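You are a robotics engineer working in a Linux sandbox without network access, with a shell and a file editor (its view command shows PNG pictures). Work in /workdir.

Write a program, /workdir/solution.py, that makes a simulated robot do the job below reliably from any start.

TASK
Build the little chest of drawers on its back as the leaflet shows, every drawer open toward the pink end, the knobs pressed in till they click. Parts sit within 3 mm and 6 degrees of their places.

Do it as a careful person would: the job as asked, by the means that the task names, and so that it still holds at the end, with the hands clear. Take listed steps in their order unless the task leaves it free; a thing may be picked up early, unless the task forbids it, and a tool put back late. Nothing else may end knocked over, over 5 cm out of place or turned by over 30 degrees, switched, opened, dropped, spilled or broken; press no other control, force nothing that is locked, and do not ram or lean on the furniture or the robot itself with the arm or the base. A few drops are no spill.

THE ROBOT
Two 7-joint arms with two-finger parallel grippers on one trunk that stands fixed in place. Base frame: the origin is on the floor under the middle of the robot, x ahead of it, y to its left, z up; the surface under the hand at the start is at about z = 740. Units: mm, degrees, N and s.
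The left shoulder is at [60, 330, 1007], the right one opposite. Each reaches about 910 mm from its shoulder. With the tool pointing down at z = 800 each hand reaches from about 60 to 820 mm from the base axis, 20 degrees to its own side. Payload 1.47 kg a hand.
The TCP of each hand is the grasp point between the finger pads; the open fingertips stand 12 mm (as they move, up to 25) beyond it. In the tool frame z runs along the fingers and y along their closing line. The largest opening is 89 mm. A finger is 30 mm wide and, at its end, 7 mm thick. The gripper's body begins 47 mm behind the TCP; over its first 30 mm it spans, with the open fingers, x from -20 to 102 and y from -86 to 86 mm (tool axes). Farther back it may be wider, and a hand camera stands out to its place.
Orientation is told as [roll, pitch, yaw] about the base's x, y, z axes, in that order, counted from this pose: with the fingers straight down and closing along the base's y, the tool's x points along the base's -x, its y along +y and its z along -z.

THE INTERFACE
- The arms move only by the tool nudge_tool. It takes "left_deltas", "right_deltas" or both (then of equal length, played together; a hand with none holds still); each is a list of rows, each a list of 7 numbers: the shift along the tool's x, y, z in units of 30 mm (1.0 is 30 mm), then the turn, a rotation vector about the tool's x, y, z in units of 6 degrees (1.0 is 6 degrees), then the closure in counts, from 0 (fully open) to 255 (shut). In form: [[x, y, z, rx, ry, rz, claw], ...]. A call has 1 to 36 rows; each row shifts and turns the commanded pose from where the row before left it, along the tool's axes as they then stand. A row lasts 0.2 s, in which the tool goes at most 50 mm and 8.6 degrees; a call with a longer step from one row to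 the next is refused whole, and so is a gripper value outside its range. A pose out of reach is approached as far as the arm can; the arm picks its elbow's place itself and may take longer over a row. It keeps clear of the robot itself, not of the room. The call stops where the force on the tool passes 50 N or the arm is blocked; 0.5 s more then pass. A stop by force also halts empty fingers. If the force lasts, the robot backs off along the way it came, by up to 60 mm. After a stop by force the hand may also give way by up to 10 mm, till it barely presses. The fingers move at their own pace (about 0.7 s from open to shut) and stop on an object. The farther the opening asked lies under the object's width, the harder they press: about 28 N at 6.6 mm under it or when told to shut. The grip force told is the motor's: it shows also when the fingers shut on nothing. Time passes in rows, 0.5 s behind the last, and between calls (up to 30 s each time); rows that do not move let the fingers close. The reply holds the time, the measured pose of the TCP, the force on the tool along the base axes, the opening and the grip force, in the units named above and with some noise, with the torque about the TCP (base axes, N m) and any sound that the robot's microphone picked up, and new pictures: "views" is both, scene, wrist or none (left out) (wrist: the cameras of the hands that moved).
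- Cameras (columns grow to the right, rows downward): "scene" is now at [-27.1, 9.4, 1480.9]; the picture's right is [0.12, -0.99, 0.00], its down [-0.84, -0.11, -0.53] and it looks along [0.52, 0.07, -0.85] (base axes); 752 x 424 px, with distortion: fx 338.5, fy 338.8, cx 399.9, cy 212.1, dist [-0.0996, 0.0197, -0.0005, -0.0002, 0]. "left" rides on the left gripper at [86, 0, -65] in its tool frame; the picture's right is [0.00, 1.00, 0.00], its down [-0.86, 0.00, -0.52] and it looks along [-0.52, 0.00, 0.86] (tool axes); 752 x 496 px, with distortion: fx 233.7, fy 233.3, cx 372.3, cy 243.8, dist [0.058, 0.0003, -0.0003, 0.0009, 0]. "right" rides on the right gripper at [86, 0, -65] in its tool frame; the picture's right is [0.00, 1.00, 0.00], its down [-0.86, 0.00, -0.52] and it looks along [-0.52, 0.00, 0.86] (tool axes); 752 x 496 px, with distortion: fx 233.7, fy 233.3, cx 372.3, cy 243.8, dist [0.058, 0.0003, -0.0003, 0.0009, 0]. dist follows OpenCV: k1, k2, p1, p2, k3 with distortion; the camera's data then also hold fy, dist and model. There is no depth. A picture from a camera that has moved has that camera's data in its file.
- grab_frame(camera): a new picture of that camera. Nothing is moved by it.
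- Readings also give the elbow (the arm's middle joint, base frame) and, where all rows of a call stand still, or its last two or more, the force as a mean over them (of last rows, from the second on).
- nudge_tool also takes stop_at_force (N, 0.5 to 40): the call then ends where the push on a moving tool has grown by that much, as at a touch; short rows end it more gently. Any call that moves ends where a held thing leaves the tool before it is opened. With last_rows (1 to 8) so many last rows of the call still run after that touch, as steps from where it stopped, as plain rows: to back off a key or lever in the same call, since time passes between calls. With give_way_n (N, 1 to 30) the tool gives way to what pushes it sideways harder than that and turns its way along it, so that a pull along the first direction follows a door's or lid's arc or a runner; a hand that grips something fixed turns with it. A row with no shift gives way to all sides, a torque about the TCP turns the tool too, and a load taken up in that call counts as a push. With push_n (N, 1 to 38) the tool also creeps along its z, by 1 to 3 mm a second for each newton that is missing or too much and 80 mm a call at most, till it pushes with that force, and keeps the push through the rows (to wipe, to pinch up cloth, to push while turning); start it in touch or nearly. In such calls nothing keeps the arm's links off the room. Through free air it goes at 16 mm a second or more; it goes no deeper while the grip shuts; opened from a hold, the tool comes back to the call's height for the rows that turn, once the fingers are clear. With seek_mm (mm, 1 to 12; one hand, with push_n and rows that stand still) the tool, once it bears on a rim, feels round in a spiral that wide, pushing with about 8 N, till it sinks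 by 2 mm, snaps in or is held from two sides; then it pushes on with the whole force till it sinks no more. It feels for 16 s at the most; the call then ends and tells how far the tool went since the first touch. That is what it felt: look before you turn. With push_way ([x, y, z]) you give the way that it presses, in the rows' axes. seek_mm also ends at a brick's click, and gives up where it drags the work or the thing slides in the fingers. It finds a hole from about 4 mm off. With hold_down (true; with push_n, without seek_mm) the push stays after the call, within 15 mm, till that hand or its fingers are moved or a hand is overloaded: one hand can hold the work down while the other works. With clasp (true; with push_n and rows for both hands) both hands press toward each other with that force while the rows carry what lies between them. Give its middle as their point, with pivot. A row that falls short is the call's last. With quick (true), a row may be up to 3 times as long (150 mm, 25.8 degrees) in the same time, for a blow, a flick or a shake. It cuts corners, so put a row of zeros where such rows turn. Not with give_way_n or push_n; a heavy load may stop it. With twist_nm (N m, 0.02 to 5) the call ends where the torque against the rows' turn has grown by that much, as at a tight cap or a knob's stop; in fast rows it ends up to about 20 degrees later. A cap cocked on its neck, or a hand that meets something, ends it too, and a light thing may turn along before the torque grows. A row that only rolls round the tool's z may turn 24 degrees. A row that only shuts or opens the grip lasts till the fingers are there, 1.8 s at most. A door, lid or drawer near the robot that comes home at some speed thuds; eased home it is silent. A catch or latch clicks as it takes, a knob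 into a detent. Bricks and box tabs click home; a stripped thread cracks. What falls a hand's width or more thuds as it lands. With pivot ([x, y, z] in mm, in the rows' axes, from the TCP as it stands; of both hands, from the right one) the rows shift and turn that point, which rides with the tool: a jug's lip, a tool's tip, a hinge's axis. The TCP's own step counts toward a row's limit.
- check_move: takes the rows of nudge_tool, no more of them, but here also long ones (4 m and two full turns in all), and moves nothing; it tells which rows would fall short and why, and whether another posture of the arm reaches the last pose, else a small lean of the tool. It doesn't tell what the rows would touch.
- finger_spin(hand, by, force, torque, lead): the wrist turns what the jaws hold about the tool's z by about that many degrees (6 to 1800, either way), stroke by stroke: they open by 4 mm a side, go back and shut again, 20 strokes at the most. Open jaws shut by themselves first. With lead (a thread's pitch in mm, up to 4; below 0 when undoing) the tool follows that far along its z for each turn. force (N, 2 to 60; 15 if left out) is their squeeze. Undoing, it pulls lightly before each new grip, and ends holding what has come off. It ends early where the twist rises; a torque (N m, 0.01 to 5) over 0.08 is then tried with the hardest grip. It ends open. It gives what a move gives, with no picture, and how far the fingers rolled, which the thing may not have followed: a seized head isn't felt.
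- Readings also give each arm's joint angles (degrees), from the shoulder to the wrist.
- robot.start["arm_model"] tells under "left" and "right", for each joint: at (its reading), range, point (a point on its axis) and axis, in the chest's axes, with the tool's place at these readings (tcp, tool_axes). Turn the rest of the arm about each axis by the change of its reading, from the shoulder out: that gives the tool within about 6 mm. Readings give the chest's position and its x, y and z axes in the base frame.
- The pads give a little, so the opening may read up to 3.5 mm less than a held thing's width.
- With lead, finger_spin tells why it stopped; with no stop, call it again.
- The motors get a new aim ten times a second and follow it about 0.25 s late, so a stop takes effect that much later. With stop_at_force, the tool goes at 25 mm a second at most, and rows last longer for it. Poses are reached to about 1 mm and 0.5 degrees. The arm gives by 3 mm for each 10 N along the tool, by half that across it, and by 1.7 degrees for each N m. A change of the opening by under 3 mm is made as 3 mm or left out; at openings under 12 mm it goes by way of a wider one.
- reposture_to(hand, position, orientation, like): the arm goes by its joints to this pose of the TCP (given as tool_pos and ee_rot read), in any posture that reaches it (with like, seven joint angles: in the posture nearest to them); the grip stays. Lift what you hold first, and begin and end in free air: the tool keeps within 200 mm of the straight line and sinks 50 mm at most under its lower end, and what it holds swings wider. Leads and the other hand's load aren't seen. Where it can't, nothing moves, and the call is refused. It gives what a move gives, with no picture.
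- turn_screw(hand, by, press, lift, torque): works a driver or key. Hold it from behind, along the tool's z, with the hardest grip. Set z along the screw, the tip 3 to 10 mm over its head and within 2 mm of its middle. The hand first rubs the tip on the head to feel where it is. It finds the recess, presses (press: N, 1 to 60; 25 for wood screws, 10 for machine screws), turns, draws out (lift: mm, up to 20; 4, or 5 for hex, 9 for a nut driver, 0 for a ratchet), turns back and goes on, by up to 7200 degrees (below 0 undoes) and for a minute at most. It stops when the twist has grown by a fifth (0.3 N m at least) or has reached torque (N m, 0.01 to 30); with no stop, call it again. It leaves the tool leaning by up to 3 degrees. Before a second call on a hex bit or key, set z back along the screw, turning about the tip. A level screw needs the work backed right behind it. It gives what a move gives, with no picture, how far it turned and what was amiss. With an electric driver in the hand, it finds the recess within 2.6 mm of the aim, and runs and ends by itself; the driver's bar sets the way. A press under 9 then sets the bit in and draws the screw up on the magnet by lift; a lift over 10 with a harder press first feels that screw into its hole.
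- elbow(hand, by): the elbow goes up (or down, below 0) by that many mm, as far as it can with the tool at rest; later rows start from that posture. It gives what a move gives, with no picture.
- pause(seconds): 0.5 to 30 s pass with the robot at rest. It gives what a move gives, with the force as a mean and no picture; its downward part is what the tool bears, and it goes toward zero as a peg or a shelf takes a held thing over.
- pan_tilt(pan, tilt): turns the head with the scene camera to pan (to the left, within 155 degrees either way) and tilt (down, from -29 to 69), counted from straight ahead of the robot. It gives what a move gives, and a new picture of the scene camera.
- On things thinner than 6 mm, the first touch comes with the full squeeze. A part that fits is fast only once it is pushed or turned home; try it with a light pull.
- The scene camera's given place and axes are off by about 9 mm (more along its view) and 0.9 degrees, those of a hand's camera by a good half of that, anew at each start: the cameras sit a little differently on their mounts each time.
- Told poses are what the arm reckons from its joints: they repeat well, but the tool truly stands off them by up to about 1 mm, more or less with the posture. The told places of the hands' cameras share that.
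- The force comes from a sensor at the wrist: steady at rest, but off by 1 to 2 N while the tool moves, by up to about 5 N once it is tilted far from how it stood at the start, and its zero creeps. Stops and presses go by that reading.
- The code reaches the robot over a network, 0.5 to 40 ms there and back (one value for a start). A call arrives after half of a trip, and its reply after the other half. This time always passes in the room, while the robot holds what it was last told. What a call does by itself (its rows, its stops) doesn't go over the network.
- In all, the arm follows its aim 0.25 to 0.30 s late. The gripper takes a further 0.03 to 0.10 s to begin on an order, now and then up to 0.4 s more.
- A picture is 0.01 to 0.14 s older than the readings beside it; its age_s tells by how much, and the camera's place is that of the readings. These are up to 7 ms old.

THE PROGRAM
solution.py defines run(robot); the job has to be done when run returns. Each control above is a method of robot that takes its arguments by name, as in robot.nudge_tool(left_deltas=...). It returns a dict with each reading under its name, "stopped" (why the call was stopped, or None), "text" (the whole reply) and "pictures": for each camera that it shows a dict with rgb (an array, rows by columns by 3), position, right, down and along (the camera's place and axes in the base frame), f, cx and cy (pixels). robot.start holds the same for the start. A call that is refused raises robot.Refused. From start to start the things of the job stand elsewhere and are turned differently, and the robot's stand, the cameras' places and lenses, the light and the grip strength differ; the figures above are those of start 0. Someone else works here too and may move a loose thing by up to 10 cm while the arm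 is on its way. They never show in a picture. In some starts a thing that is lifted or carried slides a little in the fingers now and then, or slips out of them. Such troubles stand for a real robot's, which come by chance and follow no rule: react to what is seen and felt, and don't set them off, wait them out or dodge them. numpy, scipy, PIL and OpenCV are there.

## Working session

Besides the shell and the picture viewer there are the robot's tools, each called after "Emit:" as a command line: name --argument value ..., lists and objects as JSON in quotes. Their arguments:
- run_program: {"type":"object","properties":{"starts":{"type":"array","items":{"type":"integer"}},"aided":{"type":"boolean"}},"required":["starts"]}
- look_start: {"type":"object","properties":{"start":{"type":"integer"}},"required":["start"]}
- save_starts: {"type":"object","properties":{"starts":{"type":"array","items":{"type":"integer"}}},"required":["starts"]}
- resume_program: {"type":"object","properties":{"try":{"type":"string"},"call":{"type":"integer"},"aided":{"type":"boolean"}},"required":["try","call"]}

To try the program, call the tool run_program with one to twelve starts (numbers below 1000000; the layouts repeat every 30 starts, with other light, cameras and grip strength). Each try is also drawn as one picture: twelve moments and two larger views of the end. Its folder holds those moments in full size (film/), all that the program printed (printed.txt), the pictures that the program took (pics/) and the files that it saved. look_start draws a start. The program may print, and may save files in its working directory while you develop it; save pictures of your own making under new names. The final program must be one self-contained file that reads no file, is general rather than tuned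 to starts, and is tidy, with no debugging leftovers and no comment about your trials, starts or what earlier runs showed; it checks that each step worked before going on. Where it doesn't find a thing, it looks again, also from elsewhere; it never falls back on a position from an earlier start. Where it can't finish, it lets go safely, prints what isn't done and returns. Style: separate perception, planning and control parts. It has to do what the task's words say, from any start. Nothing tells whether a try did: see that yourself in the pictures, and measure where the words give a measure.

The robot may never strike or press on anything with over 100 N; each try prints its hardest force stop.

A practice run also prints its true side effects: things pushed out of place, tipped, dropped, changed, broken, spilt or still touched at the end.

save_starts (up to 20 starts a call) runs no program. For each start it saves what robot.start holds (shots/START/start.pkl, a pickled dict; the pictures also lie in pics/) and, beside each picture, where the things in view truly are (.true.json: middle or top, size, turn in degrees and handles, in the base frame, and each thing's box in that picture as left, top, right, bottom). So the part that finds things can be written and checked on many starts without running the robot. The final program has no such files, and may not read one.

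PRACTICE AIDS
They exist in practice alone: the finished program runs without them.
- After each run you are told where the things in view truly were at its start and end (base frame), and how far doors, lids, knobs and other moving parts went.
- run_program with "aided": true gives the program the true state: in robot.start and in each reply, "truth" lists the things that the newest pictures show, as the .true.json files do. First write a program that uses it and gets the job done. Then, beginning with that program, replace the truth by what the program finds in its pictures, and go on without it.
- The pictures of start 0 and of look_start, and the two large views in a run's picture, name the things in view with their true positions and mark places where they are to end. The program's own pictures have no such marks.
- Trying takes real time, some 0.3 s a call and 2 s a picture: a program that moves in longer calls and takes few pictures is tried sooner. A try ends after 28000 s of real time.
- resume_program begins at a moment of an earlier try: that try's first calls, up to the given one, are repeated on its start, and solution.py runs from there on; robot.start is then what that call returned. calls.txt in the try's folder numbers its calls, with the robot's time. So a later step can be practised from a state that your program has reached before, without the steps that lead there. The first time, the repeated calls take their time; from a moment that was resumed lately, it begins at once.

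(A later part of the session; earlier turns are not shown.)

```bash
cd /workdir && cat src/30_pictures.py src/35_room.py
```

```text
# ======================================================================================
# Perception: pictures, and fitting the edges of a model to them
# ======================================================================================


def sample(image, pixels):
    """The image's values at fractional pixels."""
    flat = np.ascontiguousarray(pixels, np.float32).reshape(-1, 2)
    padded = np.zeros((-(-len(flat) // 1024) * 1024 or 1024, 2), np.float32)
    padded[:len(flat)] = flat
    values = cv2.remap(image, padded.reshape(-1, 1024, 2), None, cv2.INTER_LINEAR, borderMode=cv2.BORDER_REPLICATE)
    return values.reshape(len(padded), -1)[:len(flat)].reshape(pixels.shape[:-1] + image.shape[2:])


# Each paint is a line of hues (log red/green, log blue/green, counted from the table's), with a tolerance
# and the least brightness (log, counted from the table's).
PAINTS = {
    "table": ((0.0, 0.0), (0.0, 0.01), 0.06, -1.6),
    "pink": ((0.5, 0.2), (0.8, 0.27), 0.09, -2.0),
    "white": ((0.17, 0.11), (0.26, 0.11), 0.05, -0.8),
    "teal": ((-0.3, 0.13), (-1.2, 0.22), 0.1, -2.2),
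    "blue": ((0.05, 0.35), (-0.2, 0.9), 0.12, -2.2),
    "board": ((0.23, 0.0), (0.32, -0.07), 0.055, -1.4),
    "gold": ((0.34, -0.26), (0.52, -0.8), 0.08, -1.4),
    "brass": ((0.22, -0.45), (0.6, -1.5), 0.19, -2.2),
}


class Camera:
    """What has been learnt about a camera: how it truly sits on its mount, and the table's colour in its pictures."""

    def __init__(self):
        self.correction = np.eye(4)
        self.table_colour = np.log([100.0, 120.0, 101.0])

    def balance(self, logs):
        """Takes the table's colour from a picture that shows enough of it."""
        logs = logs[::4, ::4].reshape(-1, 3)
        hues = logs[:, ::2] - logs[:, 1:2]
        green = (np.abs(hues.sum(1) + 0.36) < 0.15) & (np.abs(hues[:, 0] - hues[:, 1]) < 0.45) & (logs[:, 1] > 3.7)
        if green.mean() > 0.08:
            hue = np.median(hues[green], 0)
            green &= np.linalg.norm(hues - hue, axis=1) < 0.07
            self.table_colour = np.median(logs[green, 1]) + np.insert(np.median(hues[green], 0), 1, 0)


class Picture:
    """A picture with its camera's pose; `tool` and `screens` are the hand and what it hides."""

    def __init__(self, data, camera, tool=None, screens=None):
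        self.rgb = np.asarray(data["rgb"])
        self.camera, self.tool, self.screens = camera, tool, screens or Boxes()
        left, _, right = np.linalg.svd(np.array([data["right"], data["down"], data["along"]], float).T)
        self.told = pose(data["position"], left @ right)
        self.focal = np.array([data["f"], data.get("fy", data["f"])], float)
        self.centre = np.array([data["cx"], data["cy"]], float)
        self.dist = np.array(data.get("dist", np.zeros(5)), float)
        self.smooth = cv2.GaussianBlur(self.rgb.astype(np.float32), (0, 0), 0.6)
        logs = np.log(self.smooth + 2)
        camera.balance(logs)
        logs -= camera.table_colour.astype(np.float32)
        self.hues, self.brightness = logs[..., ::2] - logs[..., 1:2], logs.max(2)
        self._tensor = self._robot = None

    @property
    def frame(self):
        return self.told @ self.camera.correction

    @property
    def eye(self):
        return self.frame[:3, 3]

    def project(self, points, frame=None):
        frame = self.frame if frame is None else frame
        local = (np.asarray(points, float) - frame[:3, 3]) @ frame[:3, :3]
        depth = np.maximum(local[..., 2], 1e-3)
        x, y = np.clip(local[..., 0] / depth, -2.5, 2.5), np.clip(local[..., 1] / depth, -2.5, 2.5)
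        k1, k2, p1, p2, k3 = self.dist
        r2 = x * x + y * y
        radial = 1 + r2 * (k1 + r2 * (k2 + r2 * k3))
        bent = np.stack([x * radial + 2 * p1 * x * y + p2 * (r2 + 2 * x * x),
                         y * radial + p1 * (r2 + 2 * y * y) + 2 * p2 * x * y], -1)
        return bent * self.focal + self.centre

    def rays(self, pixels):
        matrix = np.array([[self.focal[0], 0, self.centre[0]], [0, self.focal[1], self.centre[1]], [0, 0, 1]])
        criteria = (cv2.TERM_CRITERIA_COUNT, 25, 0)
        flat = cv2.undistortPointsIter(np.asarray(pixels, float).reshape(-1, 1, 2), matrix, self.dist, None, None,
                                       criteria).reshape(-1, 2)
        return unit(np.c_[flat, np.ones(len(flat))] @ self.frame[:3, :3].T)

    def on_level(self, pixels, height):
        """Where the rays through these pixels meet a level plane."""
        rays = self.rays(pixels)
        return self.eye + rays * ((height - self.eye[2]) / np.minimum(rays[:, 2], -1e-3))[:, None]

    def inside(self, pixels, margin=4):
        height, width = self.rgb.shape[:2]
        return ((pixels > margin) & (pixels < np.array([width, height]) - 1 - margin)).all(-1)

    def shows(self, points, screens=None):
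        """Whether each point is in the picture and hidden neither by the hand nor by the screens."""
        ahead = (points - self.eye) @ self.frame[:3, 2] > 10
        seen = ahead & self.inside(self.project(points))
        for boxes in (self.screens, screens):
            if boxes is not None and seen.any():
                seen[seen] = ~boxes.hide(self.eye, points[seen])
        return seen

    def cover(self, boxes):
        """A mask of the pixels that these boxes fill."""
        mask = np.zeros(self.rgb.shape[:2], np.uint8)
        lattice = np.array(list(itertools.product(np.linspace(-1, 1, 6), repeat=3)))
        for frame, half in zip(boxes.frames, boxes.halves):
            points = apply(frame, lattice * half)
            local = apply(inverse(self.frame), points)
            points = points[local[:, 2] > 0.3 * np.abs(local[:, :2]).max(1) + 2]
            if len(points):
                cv2.fillConvexPoly(mask, cv2.convexHull(np.round(self.project(points)).astype(np.int32)), 1)
        return mask

    def open_pixels(self, boxes):
        """A mask of the pixels that neither the robot nor these boxes fill."""
        if self._robot is None or self._robot[0] is not self.camera.correction:
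            self._robot = self.camera.correction, cv2.dilate(self.cover(self.screens), np.ones((7, 7)))
        mask = (1 - (self._robot[1] | self.cover(boxes))).astype(np.float32)
        mask[[0, 1, -2, -1]] = mask[:, [0, 1, -2, -1]] = 0
        return mask

    def witness(self, points, paints, open_pixels):
        """For each point: how surely the picture has one of the paints there, and whether it is in open view."""
        pixels = self.project(points)
        seen = sample(open_pixels, pixels) * ((points - self.eye) @ self.frame[:3, 2] > 10)
        return self.painted(pixels, paints) * seen, seen

    def painted(self, pixels, paints):
        """How surely each pixel shows one of the paints, from 0 to 1."""
        hues, brightness = sample(self.hues, pixels), sample(self.brightness, pixels)
        result = np.zeros(brightness.shape)
        for paint in paints:
            start, end, tolerance, darkest = PAINTS[paint]
            way, offset = np.subtract(end, start), hues - start
            distance = np.linalg.norm(offset - np.clip(offset @ way / (way @ way), 0, 1)[..., None] * way, axis=-1)
            result = np.maximum(result, np.clip(np.minimum(3 - 2 * distance / tolerance,
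                                                           (brightness - darkest) * 4), 0, 1))
        return result

    def edge_strength(self, pixels, normals):
        """How plainly an edge across each normal shows at the pixels, from 0 to 1."""
        if self._tensor is None:
            gx, gy = (cv2.Sobel(self.smooth, cv2.CV_32F, dx, 1 - dx, scale=1 / 8) for dx in (1, 0))
            self._tensor = np.dstack([(gx * gx).sum(2), (gx * gy).sum(2), (gy * gy).sum(2)])
        xx, xy, yy = np.moveaxis(sample(self._tensor, pixels), -1, 0)
        nx, ny = normals[..., 0], normals[..., 1]
        across = np.maximum(xx * nx * nx + 2 * xy * nx * ny + yy * ny * ny, 0)
        strength = np.maximum(np.sqrt(across) - np.sqrt(np.maximum(xx + yy - across, 0)), 0)
        return strength / (strength + 8)


class Outline:
    """The edge points of a shape that one picture shows, and where they were found in it."""

    def __init__(self, picture, shape, frame, screens=None):
        self.picture = picture
        points, tangents = shape.points, shape.tangents
        blocks = shape.boxes.grown(-0.2).moved(frame)
        seen = picture.shows(apply(frame, points), blocks + screens if screens else blocks)
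        points, tangents = points[seen], tangents[seen]
        along = picture.project(apply(frame, points + tangents)) - picture.project(apply(frame, points))
        scale = picture.focal[0] / np.linalg.norm(apply(frame, points) - picture.eye, axis=1)
        clear = np.linalg.norm(along, axis=1) > 0.25 * scale
        self.points, self.along = points[clear], unit(along[clear])
        self.normals = self.along[:, ::-1] * (1, -1)
        self.found = self.weights = np.zeros(len(self.points))

    def strength(self, frames):
        """The summed edge strength for each of many poses."""
        points = self.points @ frames[:, :3, :3].transpose(0, 2, 1) + frames[:, None, :3, 3]
        return self.picture.edge_strength(self.picture.project(points), self.normals).sum(1)

    def match(self, frame, reach):
        """Looks for the edges within `reach` pixels across the model's edges."""
        if not len(self.points):
            return self
        pixels = self.picture.project(apply(frame, self.points))
        steps = np.arange(-reach - 1, reach + 1.01, 0.5)
        grid = (pixels[:, None, None] + steps[:, None, None] * self.normals[:, None, None]
                + np.array([-1.5, -0.5, 0.5, 1.5])[:, None] * self.along[:, None, None])
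        profile = sample(self.picture.smooth, grid).mean(2)
        slope = np.linalg.norm(profile[:, 2:] - profile[:, :-2], axis=2)
        middle = slope[:, 1:-1]
        peaks = (middle >= slope[:, :-2]) & (middle >= slope[:, 2:])
        merit = peaks * np.sqrt(middle) * np.exp(-0.5 * (steps[2:-2] / (0.7 * reach)) ** 2)
        rows, best = np.arange(len(pixels)), merit.argmax(1)
        before, top, after = (slope[rows, best + k] for k in range(3))
        offset = steps[best + 2] + 0.25 * np.clip((after - before) / np.maximum(2 * top - before - after, 1e-6), -1, 1)
        self.found = (pixels * self.normals).sum(1) + offset
        self.weights = peaks[rows, best] * np.clip((top - 2.5) / 8, 0, 1)
        return self

    def errors(self, frame, camera_frame=None):
        """How many pixels each model edge lies off the edge found."""
        return (self.picture.project(apply(frame, self.points), camera_frame) * self.normals).sum(1) - self.found


def minimise(errors, weights, spread, start=None, rounds=4, tolerance=0.5):
    """Robust least squares on pixel errors; `spread` is how far each unknown may be from zero."""
    spread = np.asarray(spread, float)
    values = np.zeros(len(spread)) if start is None else np.array(start, float)
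    free = np.flatnonzero(spread > 0)
    base = errors(values)
    slopes = np.stack([(errors(values + 0.01 * np.eye(len(values))[k]) - base) / 0.01 for k in free], 1)
    step = np.zeros(len(free))
    for _ in range(rounds):
        trust = weights / (1 + ((base + slopes @ step) / tolerance) ** 2)
        normal = slopes.T @ (slopes * trust[:, None]) + np.diag(spread[free] ** -2.0)
        step = -np.linalg.solve(normal, slopes.T @ (trust * base) + values[free] / spread[free] ** 2)
    values[free] += step
    return values


def search_pose(pictures, shape, frame, pivot, ranges, screens=None):
    """The pose with the plainest edges among offsets in the pivot's axes; ranges: {axis: (half span, step)}."""
    outlines = [Outline(p, shape, frame, screens) for p in pictures]
    ticks = [np.arange(-ranges[k][0], ranges[k][0] + 1e-6, ranges[k][1]) if k in ranges else [0.0] for k in range(6)]
    offsets = np.array(list(itertools.product(*ticks)))
    frames = np.tile(np.eye(4), (len(offsets), 1, 1))
    frames[:, :3, :3] = Rotation.from_rotvec(offsets[:, 3:], degrees=True).as_matrix()
    frames[:, :3, 3] = offsets[:, :3]
    frames = pivot @ frames @ inverse(pivot) @ frame
    batches = np.array_split(frames, len(frames) // 500 + 1)
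    merit = sum(np.concatenate([o.strength(b) for b in batches]) for o in outlines if len(o.points))
    return frames[np.argmax(merit)] if np.ndim(merit) else frame


def fit_pose(pictures, shape, frame, pivot, spread, screens=None, prior=None):
    """Refines a pose on the edges, by offsets in the pivot's axes. Gives it with the share of the edges that agree."""
    local = inverse(pivot) @ (frame if prior is None else prior)
    offset = inverse(pivot) @ frame @ inverse(local)
    values = np.r_[offset[:3, 3], rotation_vector(offset)]
    for reach in (2.5, 1.5, 1.5):
        outlines = [Outline(p, shape, frame, screens).match(frame, reach) for p in pictures]
        if sum(len(o.points) for o in outlines) < 12:
            return frame, 0.0
        weights = np.concatenate([o.weights for o in outlines])

        def errors(v, outlines=outlines):
            return np.concatenate([o.errors(pivot @ twist(v) @ local) for o in outlines])

        values = minimise(errors, weights, spread, values)
        frame = pivot @ twist(values) @ local
    return frame, float(np.mean((np.abs(errors(values)) < 0.8) & (weights > 0.15)))

# ======================================================================================
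# Perception: the room
# ======================================================================================

LEAFLET_LEAN, LEAFLET_LENGTH = 24.0, 300.0
CLUTTER_HEIGHT = 42.0


class Grid:
    """Square cells over the table, indexed [x, y]."""

    def __init__(self, cell, x=(160.0, 1000.0), y=(-640.0, 680.0)):
        self.cell, self.origin = cell, np.array([x[0], y[0]])
        self.xs, self.ys = np.arange(x[0], x[1] + cell / 2, cell), np.arange(y[0], y[1] + cell / 2, cell)

    @staticmethod
    def around(centre, reach, cell):
        reach = math.ceil(reach / cell) * cell
        return Grid(cell, (centre[0] - reach, centre[0] + reach), (centre[1] - reach, centre[1] + reach))

    def at(self, height):
        return np.stack([*np.meshgrid(self.xs, self.ys, indexing="ij"), np.full((len(self.xs), len(self.ys)), height)], -1)


def tally(pictures, points, paints, boxes):
    """For each point: in how many pictures it has one of the paints, and how many have it in open view."""
    results = [p.witness(points, paints, p.open_pixels(boxes)) for p in pictures]
    return np.sum(results, 0)


def measure_room(pictures):
    """The table's extent (x0, x1, y0, y1), and boxes for the walls and the leaflets that stand on it."""
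    grid = Grid(4.0)
    points = grid.at(TABLE)
    bare = ndimage.binary_opening(tally(pictures, points, ["table"], Boxes())[0] > 0.9, np.ones((3, 3)))
    xs, ys = grid.xs[bare.sum(1) > 25], grid.ys[bare.sum(0) > 25]
    if not len(xs) or not len(ys):
        return None, Boxes()
    extent = xs[0], xs[-1], ys[0], ys[-1]
    fixtures = Boxes.spanning((-600, 1500, ys[-1], ys[-1] + 300, 0, 2500), (xs[-1], xs[-1] + 300, -1500, 1500, 0, 2500))
    paper = (tally(pictures, points, ["white"], Boxes())[0] > 0.9) & ~bare
    paper = ndimage.binary_fill_holes(ndimage.binary_closing(paper, np.ones((3, 3)))) & ~bare
    paper &= (points[..., 0] > xs[0] + 100) & (points[..., 0] < xs[-1] - 20) & (points[..., 1] < ys[-1] - 20)
    labels, count = ndimage.label(ndimage.binary_opening(paper, np.ones((15, 30))))
    for label in range(1, count + 1):
        cells = points[labels == label]
        foot = cells[:, 0].min()
        sides = cells[cells[:, 0] < foot + 40, 1]
        card = Boxes.spanning((0, 400, sides.min() - 5, sides.max() + 5, -100, LEAFLET_LENGTH))
        fixtures += card.moved(shift(foot - 5, 0, TABLE) @ turn(y=LEAFLET_LEAN))
    return extent, fixtures


class Clutter:
    """Whatever else stands on the table, as a field of distances. Space is free where bare table shows through it."""

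    def __init__(self, pictures, world):
        self.grid, self.views = Grid(2.0), []
        self.add(pictures, world)

    def add(self, pictures, world):
        """Takes in more pictures; they have to show the things where the world now has them."""
        known = world.solids().grown(2.5)
        self.views += [(p, p.open_pixels(known)) for p in pictures]
        points = self.grid.at(TABLE)

        def counts(places):
            return np.sum([p.witness(places, ["table"], mask) for p, mask in self.views], 0)

        bare, seen = counts(points)
        filled = (bare < 0.6) & (seen > 0.9) & world.on_table(points) & (world.fixtures.distance(
            points.reshape(-1, 3)).reshape(bare.shape) > 0)
        filled = ndimage.binary_opening(filled, np.ones((3, 3)))
        levels = np.arange(0, CLUTTER_HEIGHT + 30, self.grid.cell)
        solid = np.zeros(filled.shape + levels.shape, bool)
        for k, level in enumerate(levels[levels <= CLUTTER_HEIGHT]):
            if filled.any():
                filled[filled] = counts(points[filled] + level * UP)[0] < 0.6
            solid[:, :, k] = filled
        solid[0, 0, 0] = True
        self.field = ndimage.distance_transform_edt(~solid, self.grid.cell).astype(np.float32) - self.grid.cell / 2

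    def distance(self, points):
        cells = (points - (*self.grid.origin, TABLE)) / self.grid.cell
        inside = np.clip(cells, 0, np.array(self.field.shape) - 1)
        return (ndimage.map_coordinates(self.field, inside.T, order=1)
                + np.maximum(cells[:, 2] - inside[:, 2], 0) * self.grid.cell * 0.8)
```

```bash
cd /workdir && cat src/40_parts.py src/45_tracking.py
```

```text
# ======================================================================================
# Perception: finding the parts, and calibrating the cameras on them
# ======================================================================================

# How each kind of part can rest: its pose over a spot of the table, and the yaw after which it looks the same.
UPRIGHT, IN_RACK = (shift(z=TABLE), 180), (shift(z=TABLE + RACK_FLOOR), 180)
FLAT = shift(z=TABLE + 1.5) @ turn(x=90) @ shift(z=-DEPTH / 2), 180
RESTS = {
    "back": [UPRIGHT],
    "sleeve": [UPRIGHT],
    "long divider": [IN_RACK, FLAT],
    "cross divider": [IN_RACK, FLAT],
    "drawer": [UPRIGHT, (shift(z=TABLE + 19) @ turn(x=90) @ shift(z=-DEPTH / 2), 180),
               (shift(z=TABLE + 27) @ turn(y=90) @ shift(z=-DEPTH / 2), 180)],
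    "knob": [(shift(z=TABLE + KNOB_RADIUS) @ turn(y=-90), 360), (shift(z=TABLE + KNOB_TOP) @ turn(x=180), 1)],
}


def paints_of(kind, colour=None):
    return {"back": ["gold"], "sleeve": ["blue", "board"], "drawer": [colour], "knob": ["brass"]}.get(kind, ["board"])


def nearest_views(pictures, point, count):
    showing = [p for p in pictures if p.shows(point[None])[0]]
    return sorted(showing, key=lambda p: np.linalg.norm(p.eye - point) / p.focal[0])[:count]


def match_silhouette(pictures, shape, paints, frame, reach, yaws, others, cell=None):
    """Slides and turns a resting shape until its silhouette best fills the paint. Gives the pose and a score up to 1."""
    middle = apply(frame, shape.middle)
    cell = cell or min(np.linalg.norm(shape.half) / 20, 2.5)
    turned = [pose(middle) @ turn(z=yaw) @ pose(-middle) @ frame for yaw in yaws]
    span = math.ceil(reach / cell)
    total, weight = (np.zeros((len(turned), 2 * span + 1, 2 * span + 1)) for _ in range(2))
    for picture in pictures:
        rays = np.array([apply(f, shape.pieces) for f in turned]) - picture.eye
        if rays[..., 2].max() > -15:
            continue
        shadows = (picture.eye + rays * ((middle[2] - picture.eye[2]) / rays[..., 2:]) - middle)[..., :2] / cell
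        size = math.ceil(np.abs(shadows).max()) + 5
        if size > 130:
            continue
        points = Grid.around(middle, (size + span) * cell - 1e-6, cell).at(middle[2])
        paint, seen = (m.astype(np.float32) for m in picture.witness(points, paints, picture.open_pixels(others)))
        for k, shadow in enumerate(shadows):
            inside = np.zeros((2 * size + 1, 2 * size + 1), np.uint8)
            for piece in shadow:
                hull = cv2.convexHull(np.round((piece[:, ::-1] + size) * 16).astype(np.int32))
                cv2.fillConvexPoly(inside, hull, 1, cv2.LINE_8, 4)
            ring = cv2.dilate(inside, cv2.getStructuringElement(cv2.MORPH_ELLIPSE, (7, 7))) - inside
            inside, ring = np.float32(inside / inside.sum()), np.float32(ring / ring.sum())
            visible = cv2.matchTemplate(seen, inside, cv2.TM_CCORR)
            total[k] += cv2.matchTemplate(paint, 2 * inside - 0.6 * ring, cv2.TM_CCORR) - visible
            weight[k] += visible
    k, i, j = np.unravel_index(total.argmax(), total.shape)
    return shift((i - span) * cell, (j - span) * cell) @ turned[k], total[k, i, j] / max(weight[k, i, j], 0.7)


def likely_spots(pictures, shape, paints, rest, world, others, count):
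    """Places on the table where the pictures agree on the paint, the likeliest first."""
    size = np.sort(np.abs(rest[:3, :3]) @ shape.half)[1] * 2
    grid = Grid(min(size / 4, 6.0))
    points = grid.at(apply(rest, shape.middle)[2])
    paint, seen = tally(pictures, points, paints, others)
    usable = world.on_table(points) & (world.fixtures.distance(points.reshape(-1, 3)).reshape(seen.shape) > 5)
    width, share = max(2, round(0.8 * size / grid.cell)), (paint / (seen + 0.2)) ** 2
    merit = (ndimage.uniform_filter(share, width) - 0.9 * ndimage.uniform_filter(share, 3 * width)) * usable
    spots = []
    while merit.max() > 0.04 and len(spots) < count:
        spots.append(points.reshape(-1, 3)[merit.argmax()])
        merit[np.linalg.norm(points - spots[-1], axis=2) < 0.9 * size] = 0
    return spots


def search(pictures, kind, colour, rests, world, skip=(), tries=6):
    """Candidates for parts of one kind that are not yet known, as (score, pose), the best first."""
    shape, paints = SHAPES[kind], paints_of(kind, colour)
    others = world.solids(skip).grown(1.5)
    found = []
    for rest, period in rests:
        radius = np.linalg.norm(shape.half)
        yaws = np.arange(0, period, np.clip(240 / radius, 3, 15))
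        for spot in likely_spots(pictures, shape, paints[:1], rest, world, others, tries):
            frame, views = shift(*(spot - apply(rest, shape.middle))) @ rest, nearest_views(pictures, spot, 4)
            frame, score = match_silhouette(views, shape, paints, frame, 0.6 * radius, yaws, others)
            found.append((score, frame))
    return sorted(found, key=lambda f: -f[0])


def rack_spots(pictures, world, others):
    """Places where boards may stand, those nearest to the kit's other parts first."""
    kit = np.mean([t.middle for t in world.things if t.kind in ("back", "sleeve")], 0)
    spots = likely_spots(pictures, SHAPES["sleeve"], ["board"], IN_RACK[0], world, others, 4)
    return sorted(spots, key=lambda spot: np.linalg.norm(spot - kit))


def top_edges(pictures, spot, others, count, reach=120):
    """Boards that stand in the rack near a spot, found by their bright top edges, the plainest first.

    Each is given as its score and pose under each kind's name; the kinds differ in length and notches."""
    points = Grid.around(spot, reach, 1.0).at(TABLE + RACK_FLOOR + DEPTH)
    layers = []
    for picture in pictures:
        paint, seen = picture.witness(points, ["board", "white"], picture.open_pixels(others))
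        light = np.log(sample(picture.smooth, picture.project(points)).sum(2) + 6)
        sharpness = picture.focal[0] / np.linalg.norm(picture.eye - points[reach, reach])
        layers.append((np.dstack([light, cv2.dilate(paint, np.ones((5, 5))), seen]).astype(np.float32), sharpness ** 2))
    line = np.c_[np.arange(-70, 71), np.zeros(141), np.full(141, DEPTH - 1)]
    kernels = {kind: np.float32(SHAPES[kind].boxes.distance(line) < 0)[:, None] / 118 for kind in DIVIDERS}
    yaws, scores = np.arange(0, 180, 2.0), {kind: [] for kind in DIVIDERS}
    for yaw in yaws:
        total, weight = 0, 0.05
        for layer, trust in layers:
            turned = cv2.warpAffine(layer, cv2.getRotationMatrix2D((reach, reach), -yaw, 1), layer.shape[:2])
            light, paint, seen = np.moveaxis(turned, 2, 0)
            rise = light - np.maximum(np.roll(light, 4, 1), np.roll(light, -4, 1))
            total, weight = total + trust * seen * (2 * np.clip(rise / 0.1, 0, 1) * paint - 1), weight + trust * seen
        for kind, kernel in kernels.items():
            scores[kind].append(cv2.filter2D(np.float32(total / weight), -1, kernel, borderType=cv2.BORDER_CONSTANT))
    scores = {kind: np.array(maps) for kind, maps in scores.items()}
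    offsets = points[..., :2] - points[reach, reach, :2]
    places = np.array([offsets @ rotation((0, 0, yaw))[:2, :2].T for yaw in yaws], np.float32) + points[reach, reach, :2]
    merit, found = np.maximum(*scores.values()), []
    while len(found) < count and merit.max() > 0:
        k, i, j = np.unravel_index(merit.argmax(), merit.shape)
        first = max(i - 10, 0)
        rows = {kind: first + maps[k, first:i + 11, j].argmax() for kind, maps in scores.items()}
        found.append({kind: (scores[kind][k, row, j], flat_pose(*places[k, row, j], TABLE + RACK_FLOOR, yaws[k]))
                      for kind, row in rows.items()})
        local = (places - places[k, i, j]) @ rotation((0, 0, yaws[k]))[:2, :2]
        merit[(np.abs(local) < (100, 15)).all(-1)] = 0
    return found


def find_hole(picture, place, reach):
    """The pixel of a drawer's hole on the level of `place`, within reach of it; None if it isn't plain to see."""
    def patch(centre, radius, cell):
        points = Grid.around(centre, radius, cell).at(place[2])
        return sample(picture.smooth, picture.project(points)).sum(2) + 1, points

    if not picture.shows(place[None])[0] or unit(picture.eye - place)[2] < 0.35:
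        return None
    grey, points = patch(place, reach + 6, 0.5)
    grey = cv2.GaussianBlur(grey, (0, 0), 2.5)
    around = [np.roll(grey, (round(11 * math.cos(a)), round(11 * math.sin(a))), (0, 1)) for a in np.arange(12) * math.pi / 6]
    darkness = (grey / np.min(around, 0))[12:-12, 12:-12]
    if darkness.min() > 0.85:
        return None
    centre = points[12:-12, 12:-12].reshape(-1, 3)[darkness.argmin()]
    for _ in range(3):
        grey, points = patch(centre, 5.5, 0.25)
        radii = np.linalg.norm(points - centre, axis=2)
        face = np.median(grey[(radii > 4.3) & (radii < 5.5)])
        weights = np.clip((face - grey) / max(face - np.median(grey[radii < 2]), 1) * 1.5 - 0.25, 0, 1) * (radii < 4.3)
        if weights.sum() < 40:
            return None
        centre = np.average(points.reshape(-1, 3), 0, weights.ravel())
    return picture.project(centre) if picture.shows(centre[None])[0] else None


def calibrate_on_holes(pictures, drawers):
    """Adjusts the cameras' mounts and the drawers' places until the holes agree in all the pictures."""
    cameras = list(dict.fromkeys(p.camera for p in pictures))
    holes = np.array([apply(d.pose, DEPTH * UP) for d in drawers])
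    values = np.zeros(6 * len(cameras) + 2 * len(holes))

    def unpack(v):
        mounts = {camera: twist(v[6 * k:6 * k + 6]) for k, camera in enumerate(cameras)}
        return mounts, holes + np.pad(v[6 * len(cameras):].reshape(-1, 2), ((0, 0), (0, 1)))

    for reach, tolerances in ((15.0, (8, 3, 1.5)), (4.0, (1, 0.5, 0.4))):
        sightings = [(p, k, find_hole(p, hole, reach)) for p in pictures for k, hole in enumerate(unpack(values)[1])]
        sightings = [s for s in sightings if s[2] is not None]
        if len(sightings) < 4:
            return 0

        def errors(v, sightings=sightings):
            mounts, places = unpack(v)
            return np.concatenate([p.project(places[k], p.told @ mounts[p.camera]) - uv for p, k, uv in sightings])

        for tolerance in tolerances:
            spread = ([5.0] * 3 + [0.6] * 3) * len(cameras) + [20.0] * holes[:, :2].size
            values = minimise(errors, np.full(2 * len(sightings), 10.0), spread, values, tolerance=tolerance)
        for camera, mount in unpack(values)[0].items():
            camera.correction = mount
    for drawer, before, after in zip(drawers, holes, unpack(values)[1]):
        drawer.pose = pose(after - before) @ drawer.pose
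    return int((np.abs(errors(values).reshape(-1, 2)).max(1) < 1).sum())

# ======================================================================================
# Perception: keeping track of the parts
# ======================================================================================

KIT = [("back", None, 1), ("sleeve", None, 1), ("drawer", "pink", 2), ("drawer", "teal", 2), ("drawer", "white", 2),
       ("long divider", None, 1), ("cross divider", None, 2), ("knob", None, 6)]


def spun(frame, shape, axis):
    """The pose turned half round one of its own axes, about the shape's middle."""
    return frame @ pose(shape.middle) @ turn(*(180 * np.eye(3)[axis])) @ pose(-shape.middle)


def face_unevenness(pictures, frame, side, screens):
    """How unevenly lit a drawer's big face is in its best view: an open side is uneven. None without such a view."""
    grid = np.stack(np.meshgrid(np.arange(-22, 23, 2.0), [19.0 * side], np.arange(8, 53, 2.0)), -1).reshape(-1, 3)
    points, middle = apply(frame, grid), apply(frame, grid.mean(0))
    sizes = [side * frame[:3, 1] @ (p.eye - middle) * p.focal[0] / ((p.eye - middle) ** 2).sum() for p in pictures]
    for k in np.argsort(sizes)[::-1]:
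        if sizes[k] > 0.13 and pictures[k].shows(points, screens).all():
            light = np.log(sample(pictures[k].smooth, pictures[k].project(points)).sum(1) + 6)
            light = cv2.blur(light.reshape(23, 23), (3, 3)).ravel()
            plane = np.c_[np.ones(len(grid)), grid[:, ::2]]
            return float(np.std(light - plane @ np.linalg.lstsq(plane, light, rcond=None)[0]))
    return None


def shows_hole(pictures, frame):
    """Whether the drawer's face that should have the hole has it; None if no picture looks at that face."""
    angles = np.arange(8) * math.pi / 4
    ring = np.c_[np.cos(angles), np.sin(angles), np.zeros(8)]
    spots = np.array([(x, y, DEPTH) for x in (-1.5, 0, 1.5) for y in (-1.5, 0, 1.5)])
    face = apply(frame, DEPTH * UP)
    sizes = [frame[:3, 2] @ (p.eye - face) * p.focal[0] / ((p.eye - face) ** 2).sum() * p.shows(face[None])[0]
             for p in pictures]
    if max(sizes, default=0) < 0.3:
        return None
    picture = pictures[int(np.argmax(sizes))]

    def light(points):
        return sample(picture.smooth, picture.project(apply(frame, points))).sum(-1)

    return bool((light(spots) / light(spots[:, None] + 6 * ring).min(1)).min() < 0.85)


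class Tracker:
    """Keeps the world's things in line with the pictures."""

    def __init__(self, world):
        self.world = world

    def _fit(self, thing, frame, pictures, wide=1.0):
        """The pose near the given one that the edges show, and how well they agree."""
        shape, screens = thing.shape, self.world.solids([thing], near=apply(frame, thing.shape.middle)).grown(-0.2)
        views = nearest_views(pictures, apply(frame, shape.middle), 4)
        if thing.kind == "knob":
            lying = abs(frame[2, 2]) < 0.5
            frame, _ = match_silhouette(views[:2], shape, ["brass"], frame, 6 * wide, range(0, 360 * lying + 1, 12), screens, 0.6)
            return match_silhouette(views[:2], shape, ["brass"], frame, 2, np.arange(-10, 11, 2) * lying, screens, 0.3)
        swing = wide * min(5.0, 170 / np.linalg.norm(shape.half))
        ranges = {0: (3 * wide, 0.75 * wide), 1: (3 * wide, 0.75 * wide), 5: (swing, swing / 4)}
        if thing.kind in DIVIDERS and abs(frame[2, 2]) > 0.9:
            pivot, spread = frame @ pose(2 * shape.middle * (frame[2, 2] > 0)), (3, 3, 0.01, 2, 0, 3)
        else:
            pivot, spread = pose(apply(frame, shape.middle)), (3, 3, 0.01, 0, 0, 3)
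        return fit_pose(views, shape, search_pose(views, shape, frame, pivot, ranges, screens), pivot, spread, screens)

    def _turned_right(self, thing, frame, pictures):
        """Of the poses with the same silhouette, the one that the details show; in doubt, the nearest to the last."""
        shape, screens = thing.shape, self.world.solids([thing], coarse=True).grown(2)
        options = [frame, spun(frame, shape, 2)]
        if thing.kind == "knob":
            return frame
        if thing.kind == "drawer" or thing.kind in DIVIDERS and abs(frame[2, 2]) < 0.5:
            options += [spun(option, shape, 1) for option in options]

        def merit(option):
            nearness = -gap(option, thing.pose)[1] / 1000
            if thing.kind == "drawer":
                mouth, bottom = (face_unevenness(pictures, option, side, screens) for side in (-1, 1))
                holes = [shows_hole(pictures, option), shows_hole(pictures, spun(option, shape, 1))]
                votes = [0 if u is None else np.clip((u - 0.065) / 0.03, -1, 1) for u in (mouth, bottom)]
                votes += [0 if h is None else 2 * h - 1 for h in holes]
                return np.dot(votes, (1, -1, 1, -1)) + nearness
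            if len(options) == 4:
                outlines = [Outline(p, shape, option) for p in nearest_views(pictures, option[:3, 3], 3)]
                return sum(o.strength(option[None])[0] for o in outlines if len(o.points)) + nearness
            return nearness

        return max(options, key=merit)

    def _moved(self, thing, frame):
        """Takes over a new pose; what is built together moves together."""
        motion = frame @ inverse(thing.pose)
        for part in [thing] if thing.place is None else self.world.chest:
            part.pose, part.lost = motion @ part.pose, False

    def follow(self, thing, pictures):
        """Refines the pose of a thing that should be about where it was. Tells whether it is there."""
        frame, merit = self._fit(thing, thing.pose, pictures)
        if merit < 0.75 and thing.kind != "knob":
            mates = [thing] if thing.place is None else self.world.chest
            frame_b, score = match_silhouette(nearest_views(pictures, thing.middle, 3), thing.shape,
                                              paints_of(thing.kind, thing.colour), thing.pose, 14, np.arange(-12, 13, 3),
                                              self.world.solids(mates).grown(1.5))
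            if score > 0.2:
                frame, merit = max((frame, merit), self._fit(thing, frame_b, pictures), key=lambda fit: fit[1])
        if merit < (0.3 if thing.kind == "knob" else 0.42):
            return False
        self._moved(thing, self._turned_right(thing, frame, pictures) if thing.kind == "drawer" else frame)
        return True

    def seek(self, thing, pictures, rests=None):
        """Searches the whole table for a lost thing. Tells whether it was found."""
        mates = [thing] if thing.place is None else self.world.chest
        rests = rests or RESTS[thing.kind]
        if thing.place is not None:
            rests = [(shift(z=TABLE + thing.place[2, 3]), 180)]
        fits = []
        for score, frame in search(pictures, thing.kind, thing.colour, rests, self.world, mates, 4)[:4]:
            middle = apply(frame, thing.shape.middle)
            if score > 0.15 and self.world.solids(mates, coarse=True).distance(middle[None])[0] > 0:
                frame, merit = self._fit(thing, frame, pictures, 1.4)
                fits.append((merit * math.sqrt(score), merit, frame))
        fits = [fit for fit in fits if fit[1] > (0.3 if thing.kind == "knob" else 0.45)]
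        if fits:
            frame = self._turned_right(thing, max(fits, key=lambda fit: fit[0])[2], pictures)
            self._moved(thing, frame)
        return bool(fits)

    def seek_in_rack(self, dividers, pictures):
        """Finds these dividers side by side in their rack. Tells whether all of them were found."""
        others, best = self.world.solids(dividers).grown(1.5), (0.55 * len(dividers), None)
        for spot in rack_spots(pictures, self.world, others):
            boards = top_edges(nearest_views(pictures, spot, 3), spot, others, len(dividers))
            for order in itertools.permutations(boards, len(dividers)):
                scores, frames = zip(*(board[thing.kind] for board, thing in zip(order, dividers)))
                if all(abs(wrap(yaw_of(frame) - yaw_of(frames[0]), 180)) < 7 for frame in frames):
                    best = max(best, (sum(scores), frames), key=lambda option: option[0])
            if best[0] > 0.75 * len(dividers):
                break
        for thing, frame in zip(dividers, best[1] or ()):
            self._moved(thing, frame)
        return best[1] is not None and all([self.follow(thing, pictures) for thing in dividers])

    def glimpse(self, thing, pictures):
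        """Places a standing thing roughly, by its silhouette alone."""
        for score, frame in search(pictures, thing.kind, thing.colour, [UPRIGHT], self.world, [thing], 3)[:1]:
            if score > 0.3:
                self._moved(thing, frame)

    def follow_chest(self, pictures):
        """Refines the chest's pose, and then where the dividers stand in their play. Tells whether it is there."""
        if not self.follow(self.world.base, pictures):
            return False
        for part in self.world.chest:
            if part.kind in DIVIDERS:
                screens, seat = self.world.solids([part], near=part.middle).grown(-0.2), self.world.seat(part.place)
                part.pose = fit_pose(pictures, part.shape, seat, seat, (0, 0.3, 0, 0, 0, 0.25), screens)[0]
        return True

    def opening_for(self, thing, place, picture):
        """The seat of a part, moved to the middle of the opening that it has to go through."""
        seat = self.world.seat(place)
        if thing.kind == "knob":
            top = seat[:3, 3] - KNOB_COLLAR * UP
            drawer = min((t for t in self.world.chest if t.kind == "drawer"), key=lambda t: np.linalg.norm(t.middle - top))
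            pixel = find_hole(picture, top, 3)
            if pixel is not None and picture.shows(top[None], thing.shape.boxes.grown(2).moved(thing.pose))[0]:
                drawer.pose = pose(picture.on_level(pixel, top[2])[0] - apply(drawer.pose, DEPTH * UP)) @ drawer.pose
            return pose(apply(drawer.pose, (DEPTH + KNOB_COLLAR) * UP), seat[:3, :3])
        if thing.kind == "drawer":
            for part in self.world.chest:
                home = self.world.seat(part.place)
                if part.kind in DIVIDERS and abs(apply(inverse(home), seat[:3, 3])[1]) < 35:
                    offset = apply(inverse(part.pose), seat[:3, 3])[1] - apply(inverse(home), seat[:3, 3])[1]
                    seat = pose(-offset / 2 * home[:3, 1]) @ seat
            seat = seat @ shift(x=math.copysign(0.2, place[0, 3]))
        return seat

    def height_over_seat(self, thing, picture):
        """Fits a part that has been let go in the chest. Gives how high it stands; None if it isn't seen there."""
        seat, screens = self.world.seat(thing.place), self.world.solids([thing], near=thing.middle).grown(-0.2)
        fits = []
        for height in (0, 4, 8, 12, 16, 20):
            frame, merit = fit_pose([picture], thing.shape, raised(seat, height), seat, (0.4, 0.4, 30, 0.1, 0.1, 0.5), screens)
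            fits.append((merit, frame))
            if merit > 0.7:
                break
        merit, frame = max(fits, key=lambda fit: fit[0])
        return frame[2, 3] - seat[2, 3] if merit > 0.35 else None

    def held_pose(self, thing, picture, opening):
        """Where a held thing truly is; it may have slid or swung between the pads. Also how well the edges agree."""
        screens = self.world.solids([thing], near=thing.middle).grown(-0.2)
        if thing.kind == "knob":
            return match_silhouette([picture], thing.shape, ["brass"], thing.pose, 4, [0], screens, 0.25)
        pivot = picture.tool @ shift(z=fingertip(opening) - 9)
        start = search_pose([picture], thing.shape, thing.pose, pivot, {0: (1.5, 0.5), 1: (1.5, 0.5)}, screens)
        frame, merit = fit_pose([picture], thing.shape, start, pivot, (1, 1, 0.2, 0.4, 0.6, 0.3), screens, thing.pose)
        if merit < 0.7:
            start = search_pose([picture], thing.shape, frame, pivot, {0: (9, 1), 2: (12, 1), 4: (12, 1)}, screens)
            other = fit_pose([picture], thing.shape, start, pivot, (2, 1, 2, 0.4, 2, 0.3), screens)
            if other[1] > merit + 0.12:
                return other
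        return frame, merit
```

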